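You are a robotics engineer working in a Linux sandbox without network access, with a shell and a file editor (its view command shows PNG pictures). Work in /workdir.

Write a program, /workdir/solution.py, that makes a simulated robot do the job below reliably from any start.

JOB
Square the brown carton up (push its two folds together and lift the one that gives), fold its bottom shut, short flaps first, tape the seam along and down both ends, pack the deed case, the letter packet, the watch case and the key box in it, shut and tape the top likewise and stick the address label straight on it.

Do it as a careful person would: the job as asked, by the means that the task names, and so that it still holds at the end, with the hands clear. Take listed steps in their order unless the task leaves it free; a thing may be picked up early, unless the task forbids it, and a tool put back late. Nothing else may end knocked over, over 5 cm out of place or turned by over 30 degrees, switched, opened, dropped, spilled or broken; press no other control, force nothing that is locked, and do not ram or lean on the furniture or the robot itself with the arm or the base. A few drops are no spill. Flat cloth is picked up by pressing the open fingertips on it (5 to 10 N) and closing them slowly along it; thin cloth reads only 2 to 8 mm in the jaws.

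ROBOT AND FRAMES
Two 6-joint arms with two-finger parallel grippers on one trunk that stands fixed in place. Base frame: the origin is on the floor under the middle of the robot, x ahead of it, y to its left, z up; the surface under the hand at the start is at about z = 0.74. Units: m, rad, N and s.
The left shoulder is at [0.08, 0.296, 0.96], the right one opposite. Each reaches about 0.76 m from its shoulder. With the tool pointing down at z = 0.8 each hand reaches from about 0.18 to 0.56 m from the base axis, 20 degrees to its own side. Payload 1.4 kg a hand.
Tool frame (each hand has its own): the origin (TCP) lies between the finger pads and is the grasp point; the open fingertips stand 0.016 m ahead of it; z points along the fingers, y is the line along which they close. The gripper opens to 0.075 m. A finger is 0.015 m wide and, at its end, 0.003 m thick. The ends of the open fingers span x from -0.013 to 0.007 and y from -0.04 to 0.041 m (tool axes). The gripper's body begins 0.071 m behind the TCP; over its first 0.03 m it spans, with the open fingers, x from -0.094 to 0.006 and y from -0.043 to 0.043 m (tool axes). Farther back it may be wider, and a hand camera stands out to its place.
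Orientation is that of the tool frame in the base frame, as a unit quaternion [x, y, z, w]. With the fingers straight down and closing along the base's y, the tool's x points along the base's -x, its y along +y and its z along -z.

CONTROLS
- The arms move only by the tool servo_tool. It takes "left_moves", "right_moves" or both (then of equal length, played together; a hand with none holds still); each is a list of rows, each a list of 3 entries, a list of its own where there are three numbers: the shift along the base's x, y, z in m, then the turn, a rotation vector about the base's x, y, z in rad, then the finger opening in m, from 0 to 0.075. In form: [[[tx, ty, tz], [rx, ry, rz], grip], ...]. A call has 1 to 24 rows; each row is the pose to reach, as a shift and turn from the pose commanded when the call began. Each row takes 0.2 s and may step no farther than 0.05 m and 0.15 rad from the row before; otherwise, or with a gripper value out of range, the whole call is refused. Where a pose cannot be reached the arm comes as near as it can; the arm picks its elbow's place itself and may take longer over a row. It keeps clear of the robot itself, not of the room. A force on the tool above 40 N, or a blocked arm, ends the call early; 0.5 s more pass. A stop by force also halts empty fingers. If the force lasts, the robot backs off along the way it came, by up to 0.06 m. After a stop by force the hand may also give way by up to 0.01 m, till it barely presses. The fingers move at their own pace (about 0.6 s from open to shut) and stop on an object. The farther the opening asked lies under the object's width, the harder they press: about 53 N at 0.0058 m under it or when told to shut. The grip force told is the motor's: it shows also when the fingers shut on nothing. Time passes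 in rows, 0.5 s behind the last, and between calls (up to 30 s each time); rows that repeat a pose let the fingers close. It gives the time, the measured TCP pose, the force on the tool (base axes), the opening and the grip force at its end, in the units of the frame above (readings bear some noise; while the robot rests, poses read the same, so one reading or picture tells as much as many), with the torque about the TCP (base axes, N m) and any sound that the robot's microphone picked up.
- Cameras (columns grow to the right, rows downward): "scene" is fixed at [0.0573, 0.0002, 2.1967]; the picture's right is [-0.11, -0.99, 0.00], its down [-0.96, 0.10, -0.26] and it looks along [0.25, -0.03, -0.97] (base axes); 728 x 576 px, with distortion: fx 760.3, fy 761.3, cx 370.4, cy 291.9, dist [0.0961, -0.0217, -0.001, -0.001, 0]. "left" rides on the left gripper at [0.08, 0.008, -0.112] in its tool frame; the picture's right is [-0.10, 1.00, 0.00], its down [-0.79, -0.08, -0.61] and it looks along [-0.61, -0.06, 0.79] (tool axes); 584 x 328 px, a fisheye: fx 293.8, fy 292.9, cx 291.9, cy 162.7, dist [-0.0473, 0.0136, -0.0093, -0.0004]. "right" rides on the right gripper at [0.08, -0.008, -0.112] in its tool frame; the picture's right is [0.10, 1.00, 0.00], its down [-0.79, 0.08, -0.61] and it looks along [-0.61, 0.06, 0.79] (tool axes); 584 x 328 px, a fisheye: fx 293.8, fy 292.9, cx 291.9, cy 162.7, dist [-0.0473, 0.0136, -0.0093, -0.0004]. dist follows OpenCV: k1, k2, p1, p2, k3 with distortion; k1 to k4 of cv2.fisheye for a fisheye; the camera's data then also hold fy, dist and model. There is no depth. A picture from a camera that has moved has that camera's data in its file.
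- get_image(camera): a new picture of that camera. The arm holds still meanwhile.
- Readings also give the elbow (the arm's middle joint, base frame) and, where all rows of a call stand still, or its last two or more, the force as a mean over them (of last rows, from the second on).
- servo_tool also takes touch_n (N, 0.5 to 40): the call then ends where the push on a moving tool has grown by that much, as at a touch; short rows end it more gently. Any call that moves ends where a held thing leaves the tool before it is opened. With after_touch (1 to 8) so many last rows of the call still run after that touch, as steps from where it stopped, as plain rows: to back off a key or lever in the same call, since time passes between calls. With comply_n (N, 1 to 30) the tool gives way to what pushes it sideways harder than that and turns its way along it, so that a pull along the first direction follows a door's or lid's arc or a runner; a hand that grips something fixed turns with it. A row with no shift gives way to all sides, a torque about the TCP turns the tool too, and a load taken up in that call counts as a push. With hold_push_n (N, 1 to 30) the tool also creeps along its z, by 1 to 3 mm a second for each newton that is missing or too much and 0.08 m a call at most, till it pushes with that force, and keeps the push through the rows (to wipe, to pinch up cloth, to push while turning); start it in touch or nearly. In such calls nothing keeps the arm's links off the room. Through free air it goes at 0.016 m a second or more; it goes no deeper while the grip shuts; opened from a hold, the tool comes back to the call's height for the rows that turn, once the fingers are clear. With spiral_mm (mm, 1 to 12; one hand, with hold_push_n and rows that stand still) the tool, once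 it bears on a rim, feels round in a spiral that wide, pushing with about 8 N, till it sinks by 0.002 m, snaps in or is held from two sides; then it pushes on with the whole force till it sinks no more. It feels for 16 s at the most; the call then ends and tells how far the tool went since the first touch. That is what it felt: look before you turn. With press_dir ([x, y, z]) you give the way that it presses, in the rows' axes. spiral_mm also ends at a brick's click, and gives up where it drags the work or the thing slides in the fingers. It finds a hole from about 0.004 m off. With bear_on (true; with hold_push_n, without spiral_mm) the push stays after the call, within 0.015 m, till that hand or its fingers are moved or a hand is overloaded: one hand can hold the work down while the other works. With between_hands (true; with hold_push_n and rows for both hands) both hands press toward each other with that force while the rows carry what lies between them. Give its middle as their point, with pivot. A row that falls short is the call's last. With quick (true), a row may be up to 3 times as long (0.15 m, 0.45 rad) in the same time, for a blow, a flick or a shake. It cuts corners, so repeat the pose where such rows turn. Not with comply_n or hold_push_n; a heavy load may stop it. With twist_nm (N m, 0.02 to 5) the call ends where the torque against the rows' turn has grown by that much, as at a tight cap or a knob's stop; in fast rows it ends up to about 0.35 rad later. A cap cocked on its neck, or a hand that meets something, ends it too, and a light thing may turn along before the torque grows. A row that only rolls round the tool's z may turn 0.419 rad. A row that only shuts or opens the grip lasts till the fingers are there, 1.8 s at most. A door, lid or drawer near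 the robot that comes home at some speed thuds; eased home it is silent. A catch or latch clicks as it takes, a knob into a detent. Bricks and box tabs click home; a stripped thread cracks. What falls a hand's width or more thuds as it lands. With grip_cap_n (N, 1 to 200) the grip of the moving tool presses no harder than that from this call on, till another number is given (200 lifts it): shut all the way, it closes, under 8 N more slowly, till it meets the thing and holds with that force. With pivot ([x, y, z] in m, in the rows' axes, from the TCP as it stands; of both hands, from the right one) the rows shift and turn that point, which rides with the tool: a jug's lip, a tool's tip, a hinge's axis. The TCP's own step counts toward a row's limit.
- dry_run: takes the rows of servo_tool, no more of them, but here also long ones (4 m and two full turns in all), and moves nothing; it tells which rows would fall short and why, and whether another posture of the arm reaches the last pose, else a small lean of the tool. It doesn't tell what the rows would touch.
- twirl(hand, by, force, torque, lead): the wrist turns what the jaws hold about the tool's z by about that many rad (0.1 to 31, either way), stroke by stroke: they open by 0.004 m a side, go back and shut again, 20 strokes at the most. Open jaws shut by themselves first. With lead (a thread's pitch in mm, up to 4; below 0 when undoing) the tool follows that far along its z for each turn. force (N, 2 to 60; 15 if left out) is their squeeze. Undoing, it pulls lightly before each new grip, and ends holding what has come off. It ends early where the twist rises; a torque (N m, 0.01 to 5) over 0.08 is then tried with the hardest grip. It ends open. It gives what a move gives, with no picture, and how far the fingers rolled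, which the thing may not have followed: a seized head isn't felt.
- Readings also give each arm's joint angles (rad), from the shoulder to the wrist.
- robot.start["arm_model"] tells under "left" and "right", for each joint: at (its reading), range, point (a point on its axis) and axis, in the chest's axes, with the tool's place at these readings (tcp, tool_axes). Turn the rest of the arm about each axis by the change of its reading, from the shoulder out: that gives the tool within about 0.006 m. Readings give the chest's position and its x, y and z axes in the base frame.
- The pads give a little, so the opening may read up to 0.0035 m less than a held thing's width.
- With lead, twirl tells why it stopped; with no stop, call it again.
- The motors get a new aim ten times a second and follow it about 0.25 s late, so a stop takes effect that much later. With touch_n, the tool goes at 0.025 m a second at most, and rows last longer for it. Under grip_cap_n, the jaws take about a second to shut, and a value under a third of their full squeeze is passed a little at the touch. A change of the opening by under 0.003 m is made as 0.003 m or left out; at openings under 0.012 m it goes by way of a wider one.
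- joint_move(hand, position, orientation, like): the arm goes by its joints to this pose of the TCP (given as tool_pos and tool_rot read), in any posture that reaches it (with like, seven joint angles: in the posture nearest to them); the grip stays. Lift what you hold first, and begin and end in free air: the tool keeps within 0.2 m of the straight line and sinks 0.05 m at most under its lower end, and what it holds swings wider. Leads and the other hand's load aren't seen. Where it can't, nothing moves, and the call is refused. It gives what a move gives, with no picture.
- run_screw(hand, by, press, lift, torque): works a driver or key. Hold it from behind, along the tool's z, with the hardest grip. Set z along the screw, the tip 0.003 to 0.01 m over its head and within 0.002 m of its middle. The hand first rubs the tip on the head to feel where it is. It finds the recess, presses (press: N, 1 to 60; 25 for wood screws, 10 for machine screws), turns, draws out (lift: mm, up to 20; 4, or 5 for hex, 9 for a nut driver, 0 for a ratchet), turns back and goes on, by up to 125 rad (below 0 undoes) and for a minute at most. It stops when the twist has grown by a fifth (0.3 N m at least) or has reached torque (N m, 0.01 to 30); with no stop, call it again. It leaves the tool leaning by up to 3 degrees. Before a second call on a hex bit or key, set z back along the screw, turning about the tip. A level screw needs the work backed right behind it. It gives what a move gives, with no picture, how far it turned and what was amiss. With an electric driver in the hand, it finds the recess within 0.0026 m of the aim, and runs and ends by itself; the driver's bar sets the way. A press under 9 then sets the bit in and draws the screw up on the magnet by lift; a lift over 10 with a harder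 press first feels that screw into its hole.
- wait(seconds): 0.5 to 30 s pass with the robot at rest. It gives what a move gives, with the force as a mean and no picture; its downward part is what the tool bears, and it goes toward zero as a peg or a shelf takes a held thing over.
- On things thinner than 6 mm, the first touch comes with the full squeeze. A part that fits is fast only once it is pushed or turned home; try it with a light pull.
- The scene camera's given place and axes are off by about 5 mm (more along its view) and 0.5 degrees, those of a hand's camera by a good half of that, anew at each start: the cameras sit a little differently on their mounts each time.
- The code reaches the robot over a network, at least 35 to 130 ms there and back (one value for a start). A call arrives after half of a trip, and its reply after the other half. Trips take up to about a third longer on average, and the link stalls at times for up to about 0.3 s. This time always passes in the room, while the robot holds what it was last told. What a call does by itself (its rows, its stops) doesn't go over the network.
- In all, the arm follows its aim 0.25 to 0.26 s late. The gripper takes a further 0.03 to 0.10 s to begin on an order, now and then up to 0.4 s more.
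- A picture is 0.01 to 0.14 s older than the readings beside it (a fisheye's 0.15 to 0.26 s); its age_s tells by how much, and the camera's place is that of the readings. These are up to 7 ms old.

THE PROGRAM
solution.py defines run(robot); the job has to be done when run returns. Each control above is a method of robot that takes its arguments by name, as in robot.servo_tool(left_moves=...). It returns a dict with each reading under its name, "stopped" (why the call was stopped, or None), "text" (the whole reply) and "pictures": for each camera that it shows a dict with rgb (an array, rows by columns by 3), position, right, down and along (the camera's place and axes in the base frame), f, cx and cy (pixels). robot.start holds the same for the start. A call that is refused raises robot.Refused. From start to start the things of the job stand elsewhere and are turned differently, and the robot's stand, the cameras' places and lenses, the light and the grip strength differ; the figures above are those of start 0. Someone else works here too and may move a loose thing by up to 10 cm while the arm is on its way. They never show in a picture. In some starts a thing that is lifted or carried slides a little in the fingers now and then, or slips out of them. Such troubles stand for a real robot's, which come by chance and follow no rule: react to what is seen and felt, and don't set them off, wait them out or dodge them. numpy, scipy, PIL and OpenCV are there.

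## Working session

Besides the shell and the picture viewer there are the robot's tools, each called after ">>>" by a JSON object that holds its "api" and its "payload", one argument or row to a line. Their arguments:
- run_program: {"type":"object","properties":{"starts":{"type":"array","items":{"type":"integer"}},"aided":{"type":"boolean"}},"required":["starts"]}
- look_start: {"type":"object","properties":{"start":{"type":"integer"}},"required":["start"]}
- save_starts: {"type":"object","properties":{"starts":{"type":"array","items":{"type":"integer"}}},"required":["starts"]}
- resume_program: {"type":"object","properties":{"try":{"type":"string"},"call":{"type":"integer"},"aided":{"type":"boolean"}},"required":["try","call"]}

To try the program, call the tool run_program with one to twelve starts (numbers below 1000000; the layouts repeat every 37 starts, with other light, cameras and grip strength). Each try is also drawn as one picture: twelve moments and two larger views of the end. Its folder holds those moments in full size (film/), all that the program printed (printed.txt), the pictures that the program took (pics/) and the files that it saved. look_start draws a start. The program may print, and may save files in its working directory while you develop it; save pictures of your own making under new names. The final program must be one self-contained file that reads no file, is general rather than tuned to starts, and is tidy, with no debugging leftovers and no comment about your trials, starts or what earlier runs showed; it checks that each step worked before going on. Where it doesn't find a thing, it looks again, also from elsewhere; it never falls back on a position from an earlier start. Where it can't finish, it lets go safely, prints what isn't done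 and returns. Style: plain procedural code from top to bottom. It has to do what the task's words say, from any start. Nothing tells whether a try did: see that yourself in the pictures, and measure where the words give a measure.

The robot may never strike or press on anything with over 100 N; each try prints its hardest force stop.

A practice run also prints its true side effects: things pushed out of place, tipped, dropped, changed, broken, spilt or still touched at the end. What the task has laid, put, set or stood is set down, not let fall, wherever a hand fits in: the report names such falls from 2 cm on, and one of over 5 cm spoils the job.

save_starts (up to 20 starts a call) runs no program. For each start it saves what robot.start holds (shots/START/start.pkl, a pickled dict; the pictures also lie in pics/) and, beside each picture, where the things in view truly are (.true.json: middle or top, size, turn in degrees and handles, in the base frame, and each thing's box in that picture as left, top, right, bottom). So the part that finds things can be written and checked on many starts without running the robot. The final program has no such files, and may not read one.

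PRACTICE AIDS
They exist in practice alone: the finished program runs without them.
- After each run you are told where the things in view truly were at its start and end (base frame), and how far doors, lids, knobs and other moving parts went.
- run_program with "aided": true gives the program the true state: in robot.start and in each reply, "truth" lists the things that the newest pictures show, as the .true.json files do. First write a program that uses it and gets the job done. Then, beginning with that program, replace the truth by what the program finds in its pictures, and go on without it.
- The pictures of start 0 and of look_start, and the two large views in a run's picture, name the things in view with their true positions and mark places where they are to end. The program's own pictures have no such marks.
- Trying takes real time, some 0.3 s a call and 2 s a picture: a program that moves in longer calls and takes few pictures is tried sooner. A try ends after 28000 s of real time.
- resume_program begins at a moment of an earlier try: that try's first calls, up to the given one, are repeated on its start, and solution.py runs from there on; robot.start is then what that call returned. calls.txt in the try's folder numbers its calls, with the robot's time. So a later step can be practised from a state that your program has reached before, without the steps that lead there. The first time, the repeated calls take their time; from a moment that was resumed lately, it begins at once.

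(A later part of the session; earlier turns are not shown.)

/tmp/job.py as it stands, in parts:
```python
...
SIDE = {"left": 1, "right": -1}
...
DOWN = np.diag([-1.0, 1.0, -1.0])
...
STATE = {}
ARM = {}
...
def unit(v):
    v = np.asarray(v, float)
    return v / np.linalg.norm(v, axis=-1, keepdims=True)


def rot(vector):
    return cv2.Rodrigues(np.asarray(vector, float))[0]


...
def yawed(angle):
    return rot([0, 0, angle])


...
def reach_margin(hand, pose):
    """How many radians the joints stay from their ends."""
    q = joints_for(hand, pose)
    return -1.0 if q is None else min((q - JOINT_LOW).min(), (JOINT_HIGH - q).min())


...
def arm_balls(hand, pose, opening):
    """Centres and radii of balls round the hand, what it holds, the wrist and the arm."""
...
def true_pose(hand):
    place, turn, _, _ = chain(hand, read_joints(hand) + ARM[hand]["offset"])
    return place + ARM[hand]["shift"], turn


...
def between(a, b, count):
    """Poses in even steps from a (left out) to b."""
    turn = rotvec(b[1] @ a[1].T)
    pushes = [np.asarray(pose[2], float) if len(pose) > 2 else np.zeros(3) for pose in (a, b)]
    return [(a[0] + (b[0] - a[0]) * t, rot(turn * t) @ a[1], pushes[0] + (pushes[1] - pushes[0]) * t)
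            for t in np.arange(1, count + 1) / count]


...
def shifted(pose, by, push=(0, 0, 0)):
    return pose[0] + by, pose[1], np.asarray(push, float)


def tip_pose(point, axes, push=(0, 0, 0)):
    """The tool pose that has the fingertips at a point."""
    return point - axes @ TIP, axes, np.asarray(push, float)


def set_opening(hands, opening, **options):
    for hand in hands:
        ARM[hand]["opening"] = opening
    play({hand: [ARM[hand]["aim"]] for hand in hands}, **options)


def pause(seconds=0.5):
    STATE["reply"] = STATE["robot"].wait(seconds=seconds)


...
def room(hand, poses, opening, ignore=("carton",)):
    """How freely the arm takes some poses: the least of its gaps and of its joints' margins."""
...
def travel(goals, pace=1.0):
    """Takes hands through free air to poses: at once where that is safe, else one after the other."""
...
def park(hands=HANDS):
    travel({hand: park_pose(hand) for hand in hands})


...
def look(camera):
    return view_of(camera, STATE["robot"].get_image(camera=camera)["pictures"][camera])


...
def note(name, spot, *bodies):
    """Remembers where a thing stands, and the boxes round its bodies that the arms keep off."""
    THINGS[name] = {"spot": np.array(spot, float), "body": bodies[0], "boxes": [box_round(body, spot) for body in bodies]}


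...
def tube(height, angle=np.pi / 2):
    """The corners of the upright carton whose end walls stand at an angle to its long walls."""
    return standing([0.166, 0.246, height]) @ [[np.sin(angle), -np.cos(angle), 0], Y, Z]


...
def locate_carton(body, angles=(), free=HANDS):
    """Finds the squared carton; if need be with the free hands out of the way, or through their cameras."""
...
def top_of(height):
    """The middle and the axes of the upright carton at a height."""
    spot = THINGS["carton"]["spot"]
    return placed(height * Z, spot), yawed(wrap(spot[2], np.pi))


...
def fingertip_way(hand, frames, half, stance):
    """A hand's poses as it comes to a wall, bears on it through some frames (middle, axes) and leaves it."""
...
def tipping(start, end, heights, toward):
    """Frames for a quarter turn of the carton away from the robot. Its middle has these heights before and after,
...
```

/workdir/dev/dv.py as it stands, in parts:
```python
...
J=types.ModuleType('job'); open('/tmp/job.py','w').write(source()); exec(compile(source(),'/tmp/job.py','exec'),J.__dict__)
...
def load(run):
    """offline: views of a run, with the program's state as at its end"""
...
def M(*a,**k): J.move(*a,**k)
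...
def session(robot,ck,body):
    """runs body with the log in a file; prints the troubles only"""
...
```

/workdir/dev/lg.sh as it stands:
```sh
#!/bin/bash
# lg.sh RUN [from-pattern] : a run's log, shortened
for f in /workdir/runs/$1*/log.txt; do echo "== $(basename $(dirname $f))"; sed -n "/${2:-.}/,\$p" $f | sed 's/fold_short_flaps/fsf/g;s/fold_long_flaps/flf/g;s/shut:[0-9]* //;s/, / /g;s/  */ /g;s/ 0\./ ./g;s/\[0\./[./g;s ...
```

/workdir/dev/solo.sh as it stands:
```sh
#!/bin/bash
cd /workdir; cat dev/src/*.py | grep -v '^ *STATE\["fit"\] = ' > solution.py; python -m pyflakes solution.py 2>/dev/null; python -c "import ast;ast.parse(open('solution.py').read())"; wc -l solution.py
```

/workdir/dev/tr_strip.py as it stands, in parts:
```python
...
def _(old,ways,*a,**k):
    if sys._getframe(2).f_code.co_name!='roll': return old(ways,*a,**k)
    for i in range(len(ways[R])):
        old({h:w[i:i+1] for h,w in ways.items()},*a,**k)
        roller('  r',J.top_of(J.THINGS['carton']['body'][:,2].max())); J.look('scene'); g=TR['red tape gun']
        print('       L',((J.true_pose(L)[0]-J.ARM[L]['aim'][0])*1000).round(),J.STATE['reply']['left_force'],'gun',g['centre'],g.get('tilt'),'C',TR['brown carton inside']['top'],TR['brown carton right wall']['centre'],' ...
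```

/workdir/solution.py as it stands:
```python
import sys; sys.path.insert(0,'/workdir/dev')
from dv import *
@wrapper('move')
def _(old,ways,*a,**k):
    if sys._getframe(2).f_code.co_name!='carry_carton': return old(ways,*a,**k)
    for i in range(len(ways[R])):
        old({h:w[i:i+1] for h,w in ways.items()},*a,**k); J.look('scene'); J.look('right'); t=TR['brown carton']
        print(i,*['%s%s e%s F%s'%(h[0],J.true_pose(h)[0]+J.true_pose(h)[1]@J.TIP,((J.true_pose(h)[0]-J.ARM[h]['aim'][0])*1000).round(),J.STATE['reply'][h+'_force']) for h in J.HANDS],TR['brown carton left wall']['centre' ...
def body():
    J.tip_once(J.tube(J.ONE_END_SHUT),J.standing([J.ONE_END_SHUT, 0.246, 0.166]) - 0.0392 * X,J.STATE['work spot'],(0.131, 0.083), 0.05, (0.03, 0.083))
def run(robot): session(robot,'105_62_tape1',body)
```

```bash
cd /workdir; python dev/sheet.py 110 scene 3 2 220,240,540,460 7,8,9; python - <<'E'
import sys; sys.path.insert(0,'/workdir/dev')
from dv import *
V,_=load('110')
start=np.array([.436,.008,.04]); J.note('carton',start,J.tube(J.ONE_END_SHUT))
import itertools
stances = list(itertools.product((0.55, 0.8), (0.1, 0.5, 0.85, 1.2), (-0.5, 0.1))) + [(0.8, t, 0.8) for t in (0.1, 0.5, 0.85, 1.2)]
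fr=J.tipping(start,J.STATE['work spot'],(0.131, 0.083), 0.05)
for s in stances:
    out=[]
    for h in J.HANDS:
        w=J.fingertip_way(h,fr,.123,s); c,r=J.arm_balls(h,w[4],0); d=((c-fr[0][0])@fr[0][1][:,1])*J.SIDE[h]-r-.123
        out.append('%.3f'%J.room(h,w[::2]+w[-1:],0))
    print(s,out,(d[:23].reshape(-1)[[0,1,2,3,4,5,6,7,8,9,10,11,22]]*1000).round())
E
```

```text
/workdir/runs/110_start62 3 (1920, 440)
(0.55, 0.1, -0.5) ['-0.220', '-0.220'] [  1.  -2.   4.  -1.   6.  -3.  26.  11.   9.  -6.   1. -14.  81.]
(0.55, 0.1, 0.1) ['-0.220', '-0.220'] [ 1. -2.  7.  1. 14.  4. 31. 14. 31. 14. 38. 21. 38.]
(0.55, 0.5, -0.5) ['-0.220', '-0.220'] [  1.  -2.   4.  -1.   6.  -3.  26.  11.   9.  -6.   1. -14.  81.]
(0.55, 0.5, 0.1) ['-0.220', '-0.220'] [ 1. -2.  7.  1. 14.  4. 31. 14. 31. 14. 38. 21. 38.]
(0.55, 0.85, -0.5) ['-0.151', '-0.151'] [  1.  -2.   4.  -1.   6.  -3.  26.  11.   9.  -6.   1. -14.  81.]
(0.55, 0.85, 0.1) ['-0.139', '-0.139'] [ 1. -2.  7.  1. 14.  4. 31. 14. 31. 14. 38. 21. 38.]
(0.55, 1.2, -0.5) ['0.014', '0.021'] [  1.  -2.   4.  -1.   6.  -3.  26.  11.   9.  -6.   1. -14.  81.]
(0.55, 1.2, 0.1) ['0.015', '0.023'] [ 1. -2.  7.  1. 14.  4. 31. 14. 31. 14. 38. 21. 38.]
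(0.8, 0.1, -0.5) ['-0.220', '-0.220'] [  2.  -0.   9.   4.  15.   8.  39.  27.  24.  12.  20.   8. 101.]
(0.8, 0.1, 0.1) ['-0.220', '-0.220'] [ 2. -0. 11.  6. 22. 13. 43. 30. 42. 28. 50. 36. 66.]
(0.8, 0.5, -0.5) ['-0.220', '-0.220'] [  2.  -0.   9.   4.  15.   8.  39.  27.  24.  12.  20.   8. 101.]
(0.8, 0.5, 0.1) ['-0.220', '-0.220'] [ 2. -0. 11.  6. 22. 13. 43. 30. 42. 28. 50. 36. 66.]
(0.8, 0.85, -0.5) ['-0.124', '-0.124'] [  2.  -0.   9.   4.  15.   8.  39.  27.  24.  12.  20.   8. 101.]
(0.8, 0.85, 0.1) ['-0.118', '-0.118'] [ 2. -0. 11.  6. 22. 13. 43. 30. 42. 28. 50. 36. 66.]
(0.8, 1.2, -0.5) ['0.015', '0.024'] [  2.  -0.   9.   4.  15.   8.  39.  27.  24.  12.  20.   8. 101.]
(0.8, 1.2, 0.1) ['0.021', '0.031'] [ 2. -0. 11.  6. 22. 13. 43. 30. 42. 28. 50. 36. 66.]
(0.8, 0.1, 0.8) ['-0.220', '-0.220'] [ 2.  0. 13.  9. 27. 21. 45. 36. 57. 47. 79. 70. 28.]
(0.8, 0.5, 0.8) ['-0.164', '-0.164'] [ 2.  0. 13.  9. 27. 21. 45. 36. 57. 47. 79. 70. 28.]
(0.8, 0.85, 0.8) ['-0.108', '-0.108'] [ 2.  0. 13.  9. 27. 21. 45. 36. 57. 47. 79. 70. 28.]
(0.8, 1.2, 0.8) ['0.019', '0.033'] [ 2.  0. 13.  9. 27. 21. 45. 36. 57. 47. 79. 70. 28.]
```

View /workdir/v/a.png

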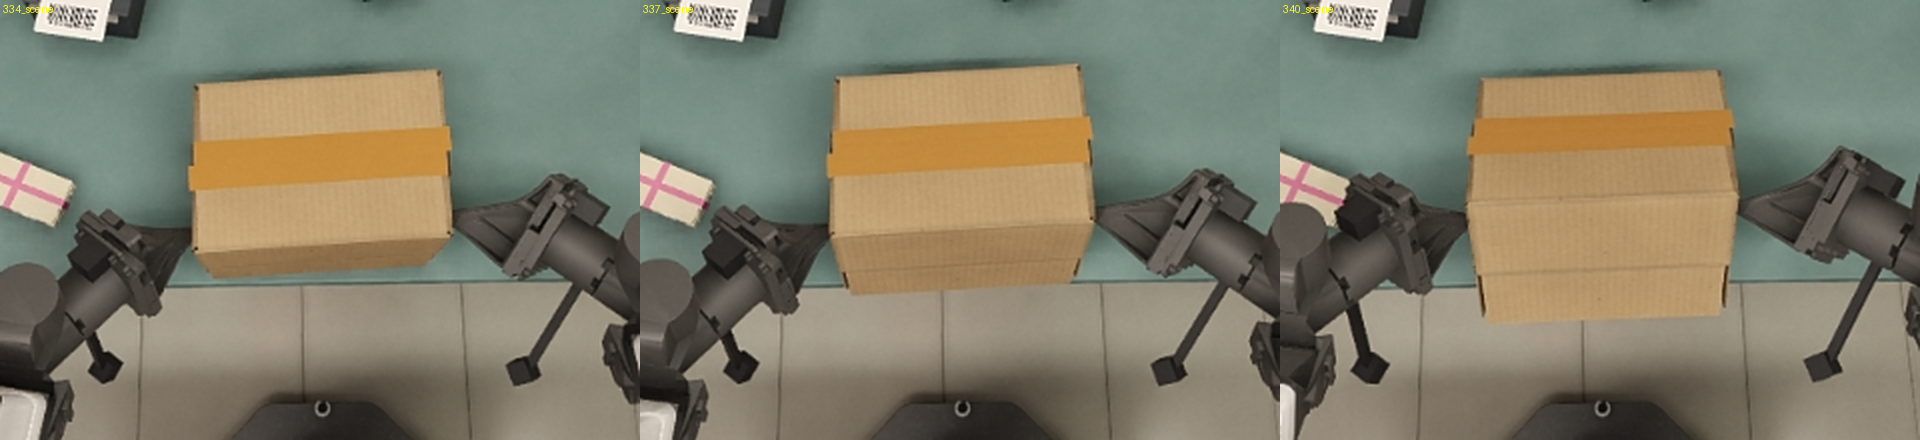

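```bash
cd /workdir; python - <<'E'
s=open('solution.py').read()
s=s.replace("    for i in range(len(ways[R])):","    old({h:w[:6] for h,w in ways.items()},*a,**k)\n    ways={h:w[6:7]+J.between(w[6],w[7],6)+J.between(w[7],w[8],2)+w[9:] for h,w in ways.items()}\n    for i in range(len(ways[R])):").replace(" J.look('right');","").replace("TR['brown carton left wall']['centre']","TR['brown carton inside']['top']")
open('solution.py','w').write(s)
E
```

```text
(no output)
```

>>> {"api": "resume_program", "payload": {
  "try": "105_start62",
  "call": 272,
  "aided": true
}}

```text
start 62: the program ran to its end; ended at 536 s after 42 calls; force stops 0; side effects: cp carton back top is still touched; picture: runs/111_start62/film.png
truly, at the start (base frame, m): brown carton middle [0.491, 0.038, 0.742], turned -88.0 degrees; deed case middle [0.61, -0.494, 0.758], turned 108.0 degrees; brown carton inside top [0.446, 0.036, 0.823], turned -88.0 degrees; letter packet middle [0.445, 0.342, 0.752], turned 67.0 degrees; watch case middle [0.652, 0.45, 0.756], turned 148.0 degrees; key box middle [0.713, -0.055, 0.753], turned -74.0 degrees; address label middle [0.656, 0.273, 0.815], turned -100.0 degrees; brown carton right bottom flap middle [0.41, -0.165, 0.745], turned to -0.0 degrees (shut 90.0, open 0.0); brown carton back bottom flap middle [0.405, -0.125, 0.751], turned to 0.0 degrees (shut 90.0, open 0.0); red tape gun middle [0.606, -0.308, 0.769], turned 5.0 degrees
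truly, at the end (base frame, m): deed case middle [0.61, -0.494, 0.758], turned 108.0 degrees; brown carton inside top [0.354, -0.013, 0.838], turned 90.0 degrees; letter packet middle [0.445, 0.342, 0.752], turned 67.0 degrees; watch case middle [0.652, 0.45, 0.756], turned 148.0 degrees; key box middle [0.697, -0.075, 0.753], turned -72.0 degrees; address label middle [0.656, 0.273, 0.815], turned -100.0 degrees; brown carton left wall middle [0.313, -0.132, 0.821], turned to 87.8 degrees (shut 90.0, open 0.0); brown carton left top flap middle [0.232, -0.132, 0.788], turned to -0.9 degrees (shut 90.0, open 0.0); brown carton right wall middle [0.313, 0.112, 0.821], turned to 87.8 degrees (shut 90.0, open 0.0); brown carton back bottom flap middle [0.343, -0.007, 0.879], turned to 90.2 degrees (shut 90.0, open 0.0); brown carton front bottom flap middle [0.375, -0.013, 0.803], turned to 90.2 degrees (shut 90.0, open 0.0); brown carton back wall middle [0.281, -0.007, 0.897], turned to 92.2 degrees (shut 90.0, open 0.0); brown carton right top flap middle [0.232, 0.112, 0.787], turned to 0.1 degrees (shut 90.0, open 0.0); brown carton back top flap middle [0.197, -0.007, 0.86], turned to 1.4 degrees (shut 90.0, open 0.0); label feeder middle [0.681, 0.268, 0.777], turned -100.0 degrees; red tape gun middle [0.464, -0.536, 0.769], turned -100.0 degrees
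truly, parts that move: brown carton right bottom flap turns from 90 (shut) to 0 (open) degrees: -0 at the start, -0 to 98.7 on the way, 98.2 at the end; brown carton back bottom flap turns from 90 (shut) to 0 (open) degrees: 0 at the start, 0 to 90.3 on the way, 90.2 at the end; brown carton left wall turns from 90 (shut) to 0 (open) degrees: 87.8 at the start, 87.8 to 87.8 on the way, 87.8 at the end; brown carton left bottom flap turns from 90 (shut) to 0 (open) degrees: 90 at the start, 89.9 to 90 on the way, 89.9 at the end; brown carton left top flap turns from 90 (shut) to 0 (open) degrees: -0.9 at the start, -0.9 to -0.9 on the way, -0.9 at the end; brown carton front bottom flap turns from 90 (shut) to 0 (open) degrees: 90.3 at the start, 90.2 to 90.3 on the way, 90.2 at the end; brown carton back wall turns from 90 (shut) to 0 (open) degrees: 92.2 at the start, 92.2 to 92.2 on the way, 92.2 at the end; brown carton back top flap turns from 90 (shut) to 0 (open) degrees: 0.8 at the start, 0.1 to 1.4 on the way, 1.4 at the end
# END t536
```

```bash
cd /workdir; dev/lg.sh $(ls runs | tail -1 | cut -c1-3)
```

```text
== 111_start62
 carton t503 90 [.436 .008 3.182] .98 [ .567 .822 7.311 200. ] true ([.427 .005 .916] 93.0) lb 90 rb 99 fb 90 bb 90
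 carton t509 90 [.436 .008 3.183] .99 [ .563 .826 7.242 200. ] true ([.427 .005 .916] 93.0) lb 90 rb 99 fb 90 bb 90
0 l[.384 .132 .924] e[ 2. 1. -2.] F[.7 7.3 -1.0] r[ .391 -.122 .923] e[ . -1. -3.] F[-1.1 -6.4 -.6] [.446 .006 .934] 61 91.0
1 l[.385 .132 .928] e[ 2. 1. -1.] F[-.7 6.5 -.2] r[ .391 -.122 .927] e[-. -1. -2.] F[1.1 -7.7 -.9] [.448 .006 .933] 56 91.0
2 l[.386 .132 .931] e[ 2. 1. -1.] F[-.2 6.5 -.2] r[ .392 -.123 .931] e[ 1. -1. -1.] F[-.7 -6.7 -.4] [.449 .005 .931] 53 91.0
3 l[.387 .133 .934] e[ 3. 2. -1.] F[-.4 4.0 -1.3] r[ .393 -.122 .934] e[ . -1. -2.] F[1.3 -3.7 -1.3] [.449 .005 .931] 10 91.0
4 l[.38 .12 .946] e[-4. -9. 7.] F[-1.3 -.1 -.5] r[ .386 -.113 .946] e[-6. 8. 7.] F[-.1 -.4 -.7] [.355 -.013 .839] 23 90.0
5 l[.381 .12 .95 ] e[ -5. -10. 8.] F[-1.4 -.7 -.3] r[ .387 -.112 .949] e[-6. 8. 7.] F[-1.7 -.2 .8] [.354 -.013 .838] 23 90.0
6 l[.383 .119 .954] e[ -4. -10. 8.] F[-.8 .4 .4] r[ .388 -.114 .953] e[-6. 7. 7.] F[-.9 .6 -.2] [.354 -.013 .838] 23 90.0
7 l[.387 .12 .956] e[-4. -9. 8.] F[-.7 .5 -.8] r[ .392 -.114 .956] e[-5. 7. 7.] F[-1.7 .9 -1.0] [.354 -.013 .838] 23 90.0
8 l[.391 .12 .96 ] e[-4. -9. 7.] F[-.4 -.1 .2] r[ .395 -.115 .959] e[-4. 7. 7.] F[-1.0 -.1 -.6] [.354 -.013 .838] 23 90.0
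9 l[.402 .117 .954] e[ -2. -11. 8.] F[-1.3 -.1 -.2] r[ .405 -.115 .954] e[-3. 8. 8.] F[-.8 .2 .6] [.354 -.013 .838] 23 90.0
10 l[.416 .117 .936] e[ -. -10. 8.] F[-1.9 .4 .2] r[ .417 -.116 .937] e[-2. 8. 9.] F[-2.0 .6 -.2] [.354 -.013 .838] 23 90.0
11 l[.43 .115 .907] e[ . -11. 9.] F[-1.4 -.1 -.4] r[ .43 -.117 .907] e[1. 8. 9.] F[-2.0 .1 .2] [.354 -.013 .838] 23 90.0
12 l[.431 .115 .883] e[ 1. -11. 9.] F[-.2 .0 .2] r[ .43 -.118 .883] e[1. 8. 9.] F[.5 .3 1.1] [.354 -.013 .838] 23 90.0
13 l[.431 .125 .874] e[ 1. -1. 1.] F[1.4 -.5 .1] r[ .43 -.126 .874] e[1. . 1.] F[1.6 .6 -.5] [.354 -.013 .838] 23 90.0
14 l[.431 .14 .873] e[ 1. -1. -.] F[-.4 .0 -.1] r[ .43 -.141 .873] e[ 1. -. .] F[-.5 .5 -.7] [.354 -.013 .838] 23 90.0
15 l[.43 .155 .912] e[ . -1. -1.] F[.3 .0 -.6] r[ .429 -.155 .912] e[-. 1. -1.] F[-.4 -.6 .0] [.354 -.013 .838] 23 90.0
 carton t533 90 [ .322 -.009 .002] .83 [ .709 1.507 11.348 200. ] true ([.354 -.013 .838] 90.0) lb 90 fb 90 bb 90 bt 1
 share right tape 1.00
# END t536
```

```bash
cd /workdir; cat > solution.py <<'E'
import sys; sys.path.insert(0,'/workdir/dev')
from dv import *
def rep(tag):
    J.pause(1); J.look('scene'); t=TR['brown carton']
    print(tag,*['%s e%s F%s'%(h[0],((J.true_pose(h)[0]-J.ARM[h]['aim'][0])*1000).round(),J.STATE['reply'][h+'_force']) for h in J.HANDS],TR['brown carton inside']['top'],t['tilt'])
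def body():
    J.set_opening(J.HANDS,0)
    for st,x in (((.8,1.2,.1),-.04),((.8,1.2,.8),-.04),((.8,1.2,.1),0)):
        J.locate_carton(J.tube(J.ONE_END_SHUT)); m,A=J.top_of(.15); m=m+A@X*x
        W={h:J.fingertip_way(h,[(m,A)],.123,st) for h in J.HANDS}
        J.travel({h:w[0] for h,w in W.items()}); M({h:w[:5] for h,w in W.items()},.01); rep('on')
        for dz in (-.01,-.025,0,.02,0):
            M({h:[J.shifted(w[4],dz*Z,w[4][2])] for h,w in W.items()},.005); rep(dz)
        M({h:w[5:] for h,w in W.items()},.01)
def run(robot): session(robot,'105_62_tape1',body)
E
```

```text
(no output)
```

>>> {"api": "resume_program", "payload": {
  "try": "105_start62",
  "call": 272,
  "aided": true
}}

```text
start 62: the program ran to its end; ended at 585 s after 65 calls; force stops 0; side effects: none; picture: runs/112_start62/film.png
truly, at the start (base frame, m): brown carton middle [0.491, 0.038, 0.742], turned -88.0 degrees; deed case middle [0.61, -0.494, 0.758], turned 108.0 degrees; brown carton inside top [0.446, 0.036, 0.823], turned -88.0 degrees; letter packet middle [0.445, 0.342, 0.752], turned 67.0 degrees; watch case middle [0.652, 0.45, 0.756], turned 148.0 degrees; key box middle [0.713, -0.055, 0.753], turned -74.0 degrees; address label middle [0.656, 0.273, 0.815], turned -100.0 degrees; brown carton right bottom flap middle [0.41, -0.165, 0.745], turned to -0.0 degrees (shut 90.0, open 0.0); brown carton back bottom flap middle [0.405, -0.125, 0.751], turned to 0.0 degrees (shut 90.0, open 0.0); red tape gun middle [0.606, -0.308, 0.769], turned 5.0 degrees
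truly, at the end (base frame, m): brown carton middle [0.495, 0.022, 0.871], turned 97.0 degrees; deed case middle [0.61, -0.494, 0.758], turned 108.0 degrees; brown carton inside top [0.413, 0.012, 0.916], turned 97.0 degrees; letter packet middle [0.445, 0.342, 0.752], turned 67.0 degrees; watch case middle [0.652, 0.45, 0.756], turned 148.0 degrees; key box middle [0.697, -0.075, 0.753], turned -72.0 degrees; address label middle [0.656, 0.273, 0.815], turned -100.0 degrees; brown carton left wall middle [0.427, -0.106, 0.871], turned to 87.7 degrees (shut 90.0, open 0.0); brown carton right wall middle [0.399, 0.136, 0.871], turned to 87.7 degrees (shut 90.0, open 0.0); brown carton left bottom flap middle [0.424, -0.065, 0.918], turned to 89.8 degrees (shut 90.0, open 0.0); brown carton right bottom flap middle [0.402, 0.096, 0.912], turned to 98.4 degrees (shut 90.0, open 0.0); brown carton left top flap middle [0.427, -0.106, 0.784], turned to -0.9 degrees (shut 90.0, open 0.0); brown carton back bottom flap middle [0.372, 0.014, 0.922], turned to 90.1 degrees (shut 90.0, open 0.0); brown carton front bottom flap middle [0.454, 0.017, 0.922], turned to 90.1 degrees (shut 90.0, open 0.0); brown carton back wall middle [0.331, 0.009, 0.871], turned to 92.3 degrees (shut 90.0, open 0.0); brown carton back top flap middle [0.332, 0.009, 0.78], turned to 0.5 degrees (shut 90.0, open 0.0)
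truly, parts that move: brown carton right bottom flap turns from 90 (shut) to 0 (open) degrees: -0 at the start, -0 to 98.7 on the way, 98.4 at the end; brown carton back bottom flap turns from 90 (shut) to 0 (open) degrees: 0 at the start, 0 to 90.3 on the way, 90.1 at the end; brown carton left wall turns from 90 (shut) to 0 (open) degrees: 87.8 at the start, 87.7 to 87.8 on the way, 87.7 at the end; brown carton left bottom flap turns from 90 (shut) to 0 (open) degrees: 90 at the start, 89.8 to 90 on the way, 89.8 at the end; brown carton left top flap turns from 90 (shut) to 0 (open) degrees: -0.9 at the start, -0.9 to -0.9 on the way, -0.9 at the end; brown carton front bottom flap turns from 90 (shut) to 0 (open) degrees: 90.3 at the start, 90.1 to 90.3 on the way, 90.1 at the end; brown carton back wall turns from 90 (shut) to 0 (open) degrees: 92.2 at the start, 92.2 to 92.3 on the way, 92.3 at the end; brown carton back top flap turns from 90 (shut) to 0 (open) degrees: 0.8 at the start, -2.6 to 0.8 on the way, 0.5 at the end
# END t585
```

```bash
cd /workdir; dev/lg.sh $(ls runs | tail -1 | cut -c1-3)
```

```text
== 112_start62
 carton t505 90 [.436 .008 3.182] .98 [ .567 .817 7.295 200. ] true ([.427 .005 .916] 93.0) lb 90 rb 99 fb 90 bb 90
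on l e[ . -1. 1.] F[-.8 6.6 .4] r e[-. 1. .] F[.4 -7.6 .2] [.428 .006 .916] 90
-.01 l e[ 5. -1. 7.] F[-1.3 9.2 3.2] r e[5. . 9.] F[-.4 -9.6 4.2] [.434 .006 .916] 90
-.025 l e[ 4. -. 4.] F[.5 7.5 2.1] r e[ 8. 1. 13.] F[.8 -5.1 3.1] [.434 .007 .916] 90
0 l e[-. -1. -2.] F[-.6 5.1 -1.6] r e[ . 1. -.] F[.2 -5.4 -.7] [.432 .004 .926] 85
0.02 l e[-1. -. -3.] F[-.7 6.2 -1.2] r e[-1. 1. -.] F[.7 -5.1 -.1] [.439 .005 .935] 74
0 l e[-1. -. -1.] F[-.9 5.5 -.2] r e[. 1. 2.] F[-.3 -5.2 .4] [.432 .005 .926] 84
 carton t534 90 [.432 .009 3.178] .99 [ .66 .785 8.223 200. ] true ([.423 .007 .916] 93.0) lb 90 rb 99 fb 90 bb 90
on l e[ 3. 2. -1.] F[-1.1 11.3 .9] r e[ 5. -3. 1.] F[.5 -11.3 .2] [.427 .008 .916] 90
-.01 l e[6. 3. 2.] F[-.9 9.7 1.4] r e[ 7. -2. 9.] F[-.7 -11.0 3.9] [.43 .009 .916] 90
-.025 l e[6. 3. 1.] F[-.4 9.8 1.0] r e[ 5. -2. 3.] F[1.1 -9.1 .7] [.43 .009 .916] 90
0 l e[ 3. 3. -4.] F[-.7 8.3 -1.0] r e[ 3. -3. -2.] F[.6 -7.9 -1.0] [.434 .009 .927] 81
0.02 l e[ 4. 3. -3.] F[.1 8.4 -1.1] r e[ 4. -3. -2.] F[-.2 -7.7 -1.6] [.442 .01 .935] 69
0 l e[ 3. 3. -3.] F[-1.2 9.5 .4] r e[ 4. -2. -2.] F[-1.1 -9.1 .0] [.435 .009 .927] 81
 carton t559 90 [.422 .013 3.258] .98 [ .685 .797 8.263 200. ] true ([.413 .011 .916] 97.0) lb 90 rb 99 fb 90 bb 90
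on l e[-. -2. .] F[-.5 7.7 -.4] r e[-1. 1. 1.] F[.5 -8.4 .5] [.414 .012 .916] 90
-.01 l e[ 5. -1. 7.] F[-1.4 8.3 2.4] r e[5. 1. 9.] F[-.5 -8.5 4.3] [.42 .013 .916] 90
-.025 l e[ 4. -1. 4.] F[-1.7 7.6 2.1] r e[ 7. 2. 12.] F[1.3 -7.2 2.6] [.42 .013 .916] 90
0 l e[-. -1. -2.] F[-.7 6.3 -1.7] r e[-1. . -1.] F[1.1 -5.8 -.9] [.414 .011 .929] 89
0.02 l e[-1. -1. -3.] F[-.1 6.2 -2.3] r e[-1. . -1.] F[1.2 -6.1 -.4] [.413 .012 .948] 89
0 l e[-1. -1. -2.] F[-.3 5.7 -.4] r e[-. 1. -1.] F[1.0 -6.7 .1] [.414 .011 .93] 89
# END t585
```

```bash
cd /workdir; python - <<'E'
s=open('solution.py').read()
s=s.replace("(((.8,1.2,.1),-.04),((.8,1.2,.8),-.04),((.8,1.2,.1),0))","[(s,-.03) for s in ((1.15,1.2,.1),(1.15,1.2,.8),(1.,1.2,-.4),(.8,1.2,-.5),(.55,1.2,.1),(1.,1.2,0),(.8,1.2,.1))]").replace("(-.01,-.025,0,.02,0)","(-.025,-.05)").replace("J.top_of(.15)","J.top_of(.165)").replace("rep('on')","print(st)").replace("M({h:w[5:] for h,w in W.items()},.01)","M({h:[J.shifted(p,-.04*Z) for p in w[5:]] for h,w in W.items()},.01)")
open('solution.py','w').write(s)
import sys; sys.path.insert(0,'/workdir/dev')
from dv import *
V,_=load('110')
import itertools
for x in (.405,.43):
  start=np.array([x,.0,.0]); J.note('carton',start,J.tube(J.ONE_END_SHUT))
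  for s in itertools.product((.8,1,1.15),(1.2,1.45),(-.4,.1)):
    print(x,s,['%.3f'%J.room(h,J.fingertip_way(h,J.tipping(start,start,*a),.123,s),0) for a in (((0.131, 0.083), 0.04),((0.083, 0.0526), 0.033)) for h in J.HANDS])
E
```

```text
0.405 (0.8, 1.2, -0.4) ['0.010', '0.010', '-0.112', '-0.112']
0.405 (0.8, 1.2, 0.1) ['0.015', '0.015', '-0.105', '-0.105']
0.405 (0.8, 1.45, -0.4) ['-0.155', '-0.155', '-0.189', '-0.189']
0.405 (0.8, 1.45, 0.1) ['-0.143', '-0.143', '-0.177', '-0.177']
0.405 (1, 1.2, -0.4) ['0.019', '0.019', '-0.107', '-0.107']
0.405 (1, 1.2, 0.1) ['0.027', '0.027', '-0.097', '-0.097']
0.405 (1, 1.45, -0.4) ['-0.141', '-0.141', '-0.171', '-0.171']
0.405 (1, 1.45, 0.1) ['-0.129', '-0.129', '-0.158', '-0.158']
0.405 (1.15, 1.2, -0.4) ['0.029', '0.029', '-0.099', '-0.099']
0.405 (1.15, 1.2, 0.1) ['0.036', '0.036', '0.009', '0.009']
0.405 (1.15, 1.45, -0.4) ['-0.130', '-0.130', '-0.156', '-0.156']
0.405 (1.15, 1.45, 0.1) ['-0.119', '-0.119', '-0.144', '-0.144']
0.43 (0.8, 1.2, -0.4) ['0.021', '0.021', '-0.098', '-0.098']
0.43 (0.8, 1.2, 0.1) ['0.027', '0.027', '0.008', '0.008']
0.43 (0.8, 1.45, -0.4) ['-0.137', '-0.137', '-0.168', '-0.168']
0.43 (0.8, 1.45, 0.1) ['-0.128', '-0.128', '-0.158', '-0.158']
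0.43 (1, 1.2, -0.4) ['0.031', '0.031', '0.006', '0.006']
0.43 (1, 1.2, 0.1) ['0.040', '0.040', '0.015', '0.015']
0.43 (1, 1.45, -0.4) ['-0.127', '-0.127', '-0.153', '-0.153']
0.43 (1, 1.45, 0.1) ['-0.117', '-0.117', '-0.142', '-0.142']
0.43 (1.15, 1.2, -0.4) ['0.040', '0.040', '-0.015', '-0.015']
0.43 (1.15, 1.2, 0.1) ['0.037', '0.037', '0.009', '0.009']
0.43 (1.15, 1.45, -0.4) ['-0.117', '-0.117', '-0.141', '-0.141']
0.43 (1.15, 1.45, 0.1) ['-0.107', '-0.107', '-0.130', '-0.130']
```

>>> {"api": "resume_program", "payload": {
  "try": "105_start62",
  "call": 272,
  "aided": true
}}

```text
start 62: the program ran to its end; ended at 608 s after 72 calls; force stops 0; side effects: none; picture: runs/113_start62/film.png
truly, at the start (base frame, m): brown carton middle [0.491, 0.038, 0.742], turned -88.0 degrees; deed case middle [0.61, -0.494, 0.758], turned 108.0 degrees; brown carton inside top [0.446, 0.036, 0.823], turned -88.0 degrees; letter packet middle [0.445, 0.342, 0.752], turned 67.0 degrees; watch case middle [0.652, 0.45, 0.756], turned 148.0 degrees; key box middle [0.713, -0.055, 0.753], turned -74.0 degrees; address label middle [0.656, 0.273, 0.815], turned -100.0 degrees; brown carton right bottom flap middle [0.41, -0.165, 0.745], turned to -0.0 degrees (shut 90.0, open 0.0); brown carton back bottom flap middle [0.405, -0.125, 0.751], turned to 0.0 degrees (shut 90.0, open 0.0); red tape gun middle [0.606, -0.308, 0.769], turned 5.0 degrees
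truly, at the end (base frame, m): brown carton middle [0.532, 0.022, 0.871], turned 94.0 degrees; deed case middle [0.61, -0.494, 0.758], turned 108.0 degrees; brown carton inside top [0.45, 0.016, 0.916], turned 94.0 degrees; letter packet middle [0.445, 0.342, 0.752], turned 67.0 degrees; watch case middle [0.652, 0.45, 0.756], turned 148.0 degrees; key box middle [0.697, -0.075, 0.753], turned -72.0 degrees; address label middle [0.656, 0.273, 0.815], turned -100.0 degrees; brown carton right wall middle [0.441, 0.14, 0.871], turned to 87.7 degrees (shut 90.0, open 0.0); brown carton left wall middle [0.458, -0.103, 0.871], turned to 87.7 degrees (shut 90.0, open 0.0); brown carton right bottom flap middle [0.442, 0.1, 0.912], turned to 98.7 degrees (shut 90.0, open 0.0); brown carton left bottom flap middle [0.457, -0.062, 0.918], turned to 89.8 degrees (shut 90.0, open 0.0); brown carton right top flap middle [0.441, 0.14, 0.784], turned to 0.1 degrees (shut 90.0, open 0.0); brown carton left top flap middle [0.458, -0.103, 0.784], turned to -0.9 degrees (shut 90.0, open 0.0); brown carton back bottom flap middle [0.409, 0.019, 0.922], turned to 90.1 degrees (shut 90.0, open 0.0); brown carton back wall middle [0.368, 0.016, 0.871], turned to 92.3 degrees (shut 90.0, open 0.0); brown carton front bottom flap middle [0.491, 0.019, 0.922], turned to 90.1 degrees (shut 90.0, open 0.0)
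truly, parts that move: brown carton right bottom flap turns from 90 (shut) to 0 (open) degrees: -0 at the start, -0 to 98.7 on the way, 98.7 at the end; brown carton back bottom flap turns from 90 (shut) to 0 (open) degrees: 0 at the start, 0 to 90.3 on the way, 90.1 at the end; brown carton left wall turns from 90 (shut) to 0 (open) degrees: 87.8 at the start, 87.7 to 87.8 on the way, 87.7 at the end; brown carton left bottom flap turns from 90 (shut) to 0 (open) degrees: 90 at the start, 89.8 to 90 on the way, 89.8 at the end; brown carton left top flap turns from 90 (shut) to 0 (open) degrees: -0.9 at the start, -0.9 to -0.9 on the way, -0.9 at the end; brown carton front bottom flap turns from 90 (shut) to 0 (open) degrees: 90.3 at the start, 90.1 to 90.3 on the way, 90.1 at the end; brown carton back wall turns from 90 (shut) to 0 (open) degrees: 92.2 at the start, 92.2 to 92.3 on the way, 92.3 at the end; brown carton back top flap turns from 90 (shut) to 0 (open) degrees: 0.8 at the start, -2.8 to 0.8 on the way, 0 at the end
# END t608
```

```bash
cd /workdir; dev/lg.sh $(ls runs | tail -1 | cut -c1-3) | grep -v '^ carton'
```

```text
== 113_start62
(1.15 1.2 .1)
-.025 l e[ 5. -1. 10.] F[-.2 10.0 5.3] r e[3. 1. 8.] F[.2 -7.5 3.6] [.432 .006 .916] 90
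-.05 l e[ 7. -1. 10.] F[.0 8.4 5.7] r e[2. 1. 7.] F[-.7 -7.5 3.6] [.431 .006 .916] 90
(1.15 1.2 .8)
-.025 l e[ 5. 1. 11.] F[.2 12.3 7.7] r e[ 3. -2. 9.] F[.1 -12.5 6.9] [.433 .007 .916] 90
-.05 l e[ 6. 1. 11.] F[-.5 13.7 7.7] r e[ 3. -1. 10.] F[-1.0 -14.1 5.9] [.432 .007 .916] 90
(1.0 1.2 -.4)
-.025 l e[ 8. -1. 13.] F[.0 5.9 3.5] r e[ 7. 1. 13.] F[-.5 -7.9 4.7] [.439 .008 .916] 90
-.05 l e[ 9. -1. 14.] F[-1.3 8.2 5.0] r e[ 7. 1. 11.] F[.1 -5.4 2.9] [.438 .008 .916] 90
(0.8 1.2 -.5)
-.025 l e[ 4. -1. 6.] F[-1.3 7.8 1.1] r e[ 9. 1. 17.] F[.7 -7.3 2.8] [.443 .011 .916] 90
-.05 l e[ 4. -. 3.] F[-.9 5.4 1.0] r e[10. 1. 17.] F[1.0 -5.5 4.1] [.443 .011 .916] 90
(0.55 1.2 .1)
-.025 l e[ 7. -1. 11.] F[.6 5.7 2.2] r e[6. 1. 9.] F[.6 -7.1 1.7] [.448 .012 .916] 90
-.05 l e[ 8. -1. 12.] F[-.4 6.1 1.9] r e[ 5. 2. 10.] F[.6 -6.1 .8] [.447 .013 .916] 90
(1.0 1.2 0)
-.025 l e[ 6. -2. 11.] F[-1.5 8.2 4.7] r e[ 6. 1. 11.] F[.8 -4.9 3.6] [.449 .013 .916] 90
-.05 l e[ 7. -1. 12.] F[-.2 7.6 4.4] r e[ 5. 1. 10.] F[-.8 -6.0 4.2] [.449 .014 .916] 90
(0.8 1.2 .1)
-.025 l e[ 4. -. 3.] F[-.5 6.7 1.1] r e[ 7. 1. 13.] F[.3 -6.2 4.2] [.453 .016 .916] 90
-.05 l e[ 3. -. 3.] F[-.7 6.4 .6] r e[ 8. 1. 13.] F[1.6 -6.2 3.7] [.453 .016 .916] 90
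# END t608
```

```bash
cd /workdir; cat > solution.py <<'E'
import sys; sys.path.insert(0,'/workdir/dev')
from dv import *
def body():
    J.park([L]); J.set_opening([R],.015); sg=1
    for tilt,roll in ((.6,0),(.7,0),(.78,0),(.85,0),(.95,0),(1.05,0),(-.6,0),(-.75,0),(-.9,0),(.85,.3),(.85,.7)):
        J.look('scene'); c0=np.array(TR['brown carton inside']['top']); p=c0+[.007,-.01,.01]
        A=max((J.yawed(y)@J.rot([0,-tilt,0])@J.DOWN@J.yawed(roll) for y in np.arange(-3,3,.2)),key=lambda A:J.reach_margin(R,J.tip_pose(p,A)))
        if J.reach_margin(R,J.tip_pose(p,A))<.1: print(tilt,'no'); continue
        d=A@Y*[1,1,0]; d=J.unit(d)*.03*np.sign(d@([.43,0,0]-c0*[1,1,0]))
        J.travel({R:J.tip_pose(p+.04*Z,A)}); M({R:[J.tip_pose(p,A),J.tip_pose(p,A,-7*Z),J.tip_pose(p+d,A,-7*Z)]},.006); J.pause(1); F=J.STATE['reply']['right_force']
        M({R:[J.tip_pose(p+d,A),J.tip_pose(p+d+.04*Z,A)]},.01); J.look('scene')
        print(tilt,roll,F,'moved %.0f'%((np.array(TR['brown carton inside']['top'])-c0)@J.unit(d)*1000))
def run(robot): session(robot,'105_62_tape1',body)
E
```

```text
(no output)
```

>>> {"api": "resume_program", "payload": {
  "try": "105_start62",
  "call": 272,
  "aided": true
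}}

```text
start 62: the program ran to its end; ended at 609 s after 69 calls; force stops 0; side effects: none; picture: runs/114_start62/film.png
truly, at the start (base frame, m): brown carton middle [0.491, 0.038, 0.742], turned -88.0 degrees; deed case middle [0.61, -0.494, 0.758], turned 108.0 degrees; brown carton inside top [0.446, 0.036, 0.823], turned -88.0 degrees; letter packet middle [0.445, 0.342, 0.752], turned 67.0 degrees; watch case middle [0.652, 0.45, 0.756], turned 148.0 degrees; key box middle [0.713, -0.055, 0.753], turned -74.0 degrees; address label middle [0.656, 0.273, 0.815], turned -100.0 degrees; brown carton right bottom flap middle [0.41, -0.165, 0.745], turned to -0.0 degrees (shut 90.0, open 0.0); brown carton back bottom flap middle [0.405, -0.125, 0.751], turned to 0.0 degrees (shut 90.0, open 0.0); red tape gun middle [0.606, -0.308, 0.769], turned 5.0 degrees
truly, at the end (base frame, m): brown carton middle [0.526, 0.006, 0.871], turned 92.0 degrees; deed case middle [0.61, -0.494, 0.758], turned 108.0 degrees; brown carton inside top [0.444, 0.002, 0.916], turned 92.0 degrees; letter packet middle [0.445, 0.342, 0.752], turned 67.0 degrees; watch case middle [0.652, 0.45, 0.756], turned 148.0 degrees; key box middle [0.697, -0.075, 0.753], turned -72.0 degrees; address label middle [0.656, 0.273, 0.815], turned -100.0 degrees; brown carton back bottom flap middle [0.403, 0.007, 0.922], turned to 90.3 degrees (shut 90.0, open 0.0); brown carton front bottom flap middle [0.485, 0.004, 0.922], turned to 90.2 degrees (shut 90.0, open 0.0); brown carton right bottom flap middle [0.439, 0.087, 0.912], turned to 98.7 degrees (shut 90.0, open 0.0); brown carton left bottom flap middle [0.449, -0.076, 0.918], turned to 90.0 degrees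 (shut 90.0, open 0.0); brown carton back wall middle [0.362, 0.005, 0.871], turned to 92.3 degrees (shut 90.0, open 0.0); brown carton right wall middle [0.439, 0.127, 0.871], turned to 87.7 degrees (shut 90.0, open 0.0); brown carton left wall middle [0.449, -0.116, 0.871], turned to 87.7 degrees (shut 90.0, open 0.0); brown carton back top flap middle [0.363, 0.005, 0.78], turned to 1.1 degrees (shut 90.0, open 0.0); label feeder middle [0.681, 0.268, 0.777], turned -100.0 degrees
truly, parts that move: brown carton right bottom flap turns from 90 (shut) to 0 (open) degrees: -0 at the start, -0 to 98.7 on the way, 98.7 at the end; brown carton back bottom flap turns from 90 (shut) to 0 (open) degrees: 0 at the start, 0 to 90.3 on the way, 90.3 at the end; brown carton left wall turns from 90 (shut) to 0 (open) degrees: 87.8 at the start, 87.7 to 87.8 on the way, 87.7 at the end; brown carton left bottom flap turns from 90 (shut) to 0 (open) degrees: 90 at the start, 90 to 90 on the way, 90 at the end; brown carton left top flap turns from 90 (shut) to 0 (open) degrees: -0.9 at the start, -0.9 to -0.8 on the way, -0.8 at the end; brown carton front bottom flap turns from 90 (shut) to 0 (open) degrees: 90.3 at the start, 90.2 to 90.3 on the way, 90.2 at the end; brown carton back wall turns from 90 (shut) to 0 (open) degrees: 92.2 at the start, 92.2 to 92.3 on the way, 92.3 at the end; brown carton back top flap turns from 90 (shut) to 0 (open) degrees: 0.8 at the start, -8.5 to 4.2 on the way, 1.1 at the end
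# END t609
```

```bash
cd /workdir; dev/lg.sh $(ls runs | tail -1 | cut -c1-3) | grep -v '^ carton'
```

```text
== 114_start62
0.6 0 [-.8 3.0 9.2] moved 22
0.7 0 [.6 -3.4 11.9] moved 21
0.78 0 [-1.1 1.6 10.6] moved 2
0.85 0 [.0 .5 9.4] moved 2
0.95 0 [.8 -.2 9.8] moved 0
1.05 0 [-.7 .3 10.5] moved 0
-.6 0 [.9 3.4 7.6] moved 21
-.75 0 [-2.6 -4.6 18.1] moved 27
-.9 0 [1.2 1.8 22.3] moved 7
0.85 .3 [1.5 1.1 9.8] moved 2
0.85 .7 [.6 -3.4 10.6] moved -0
# END t609
```

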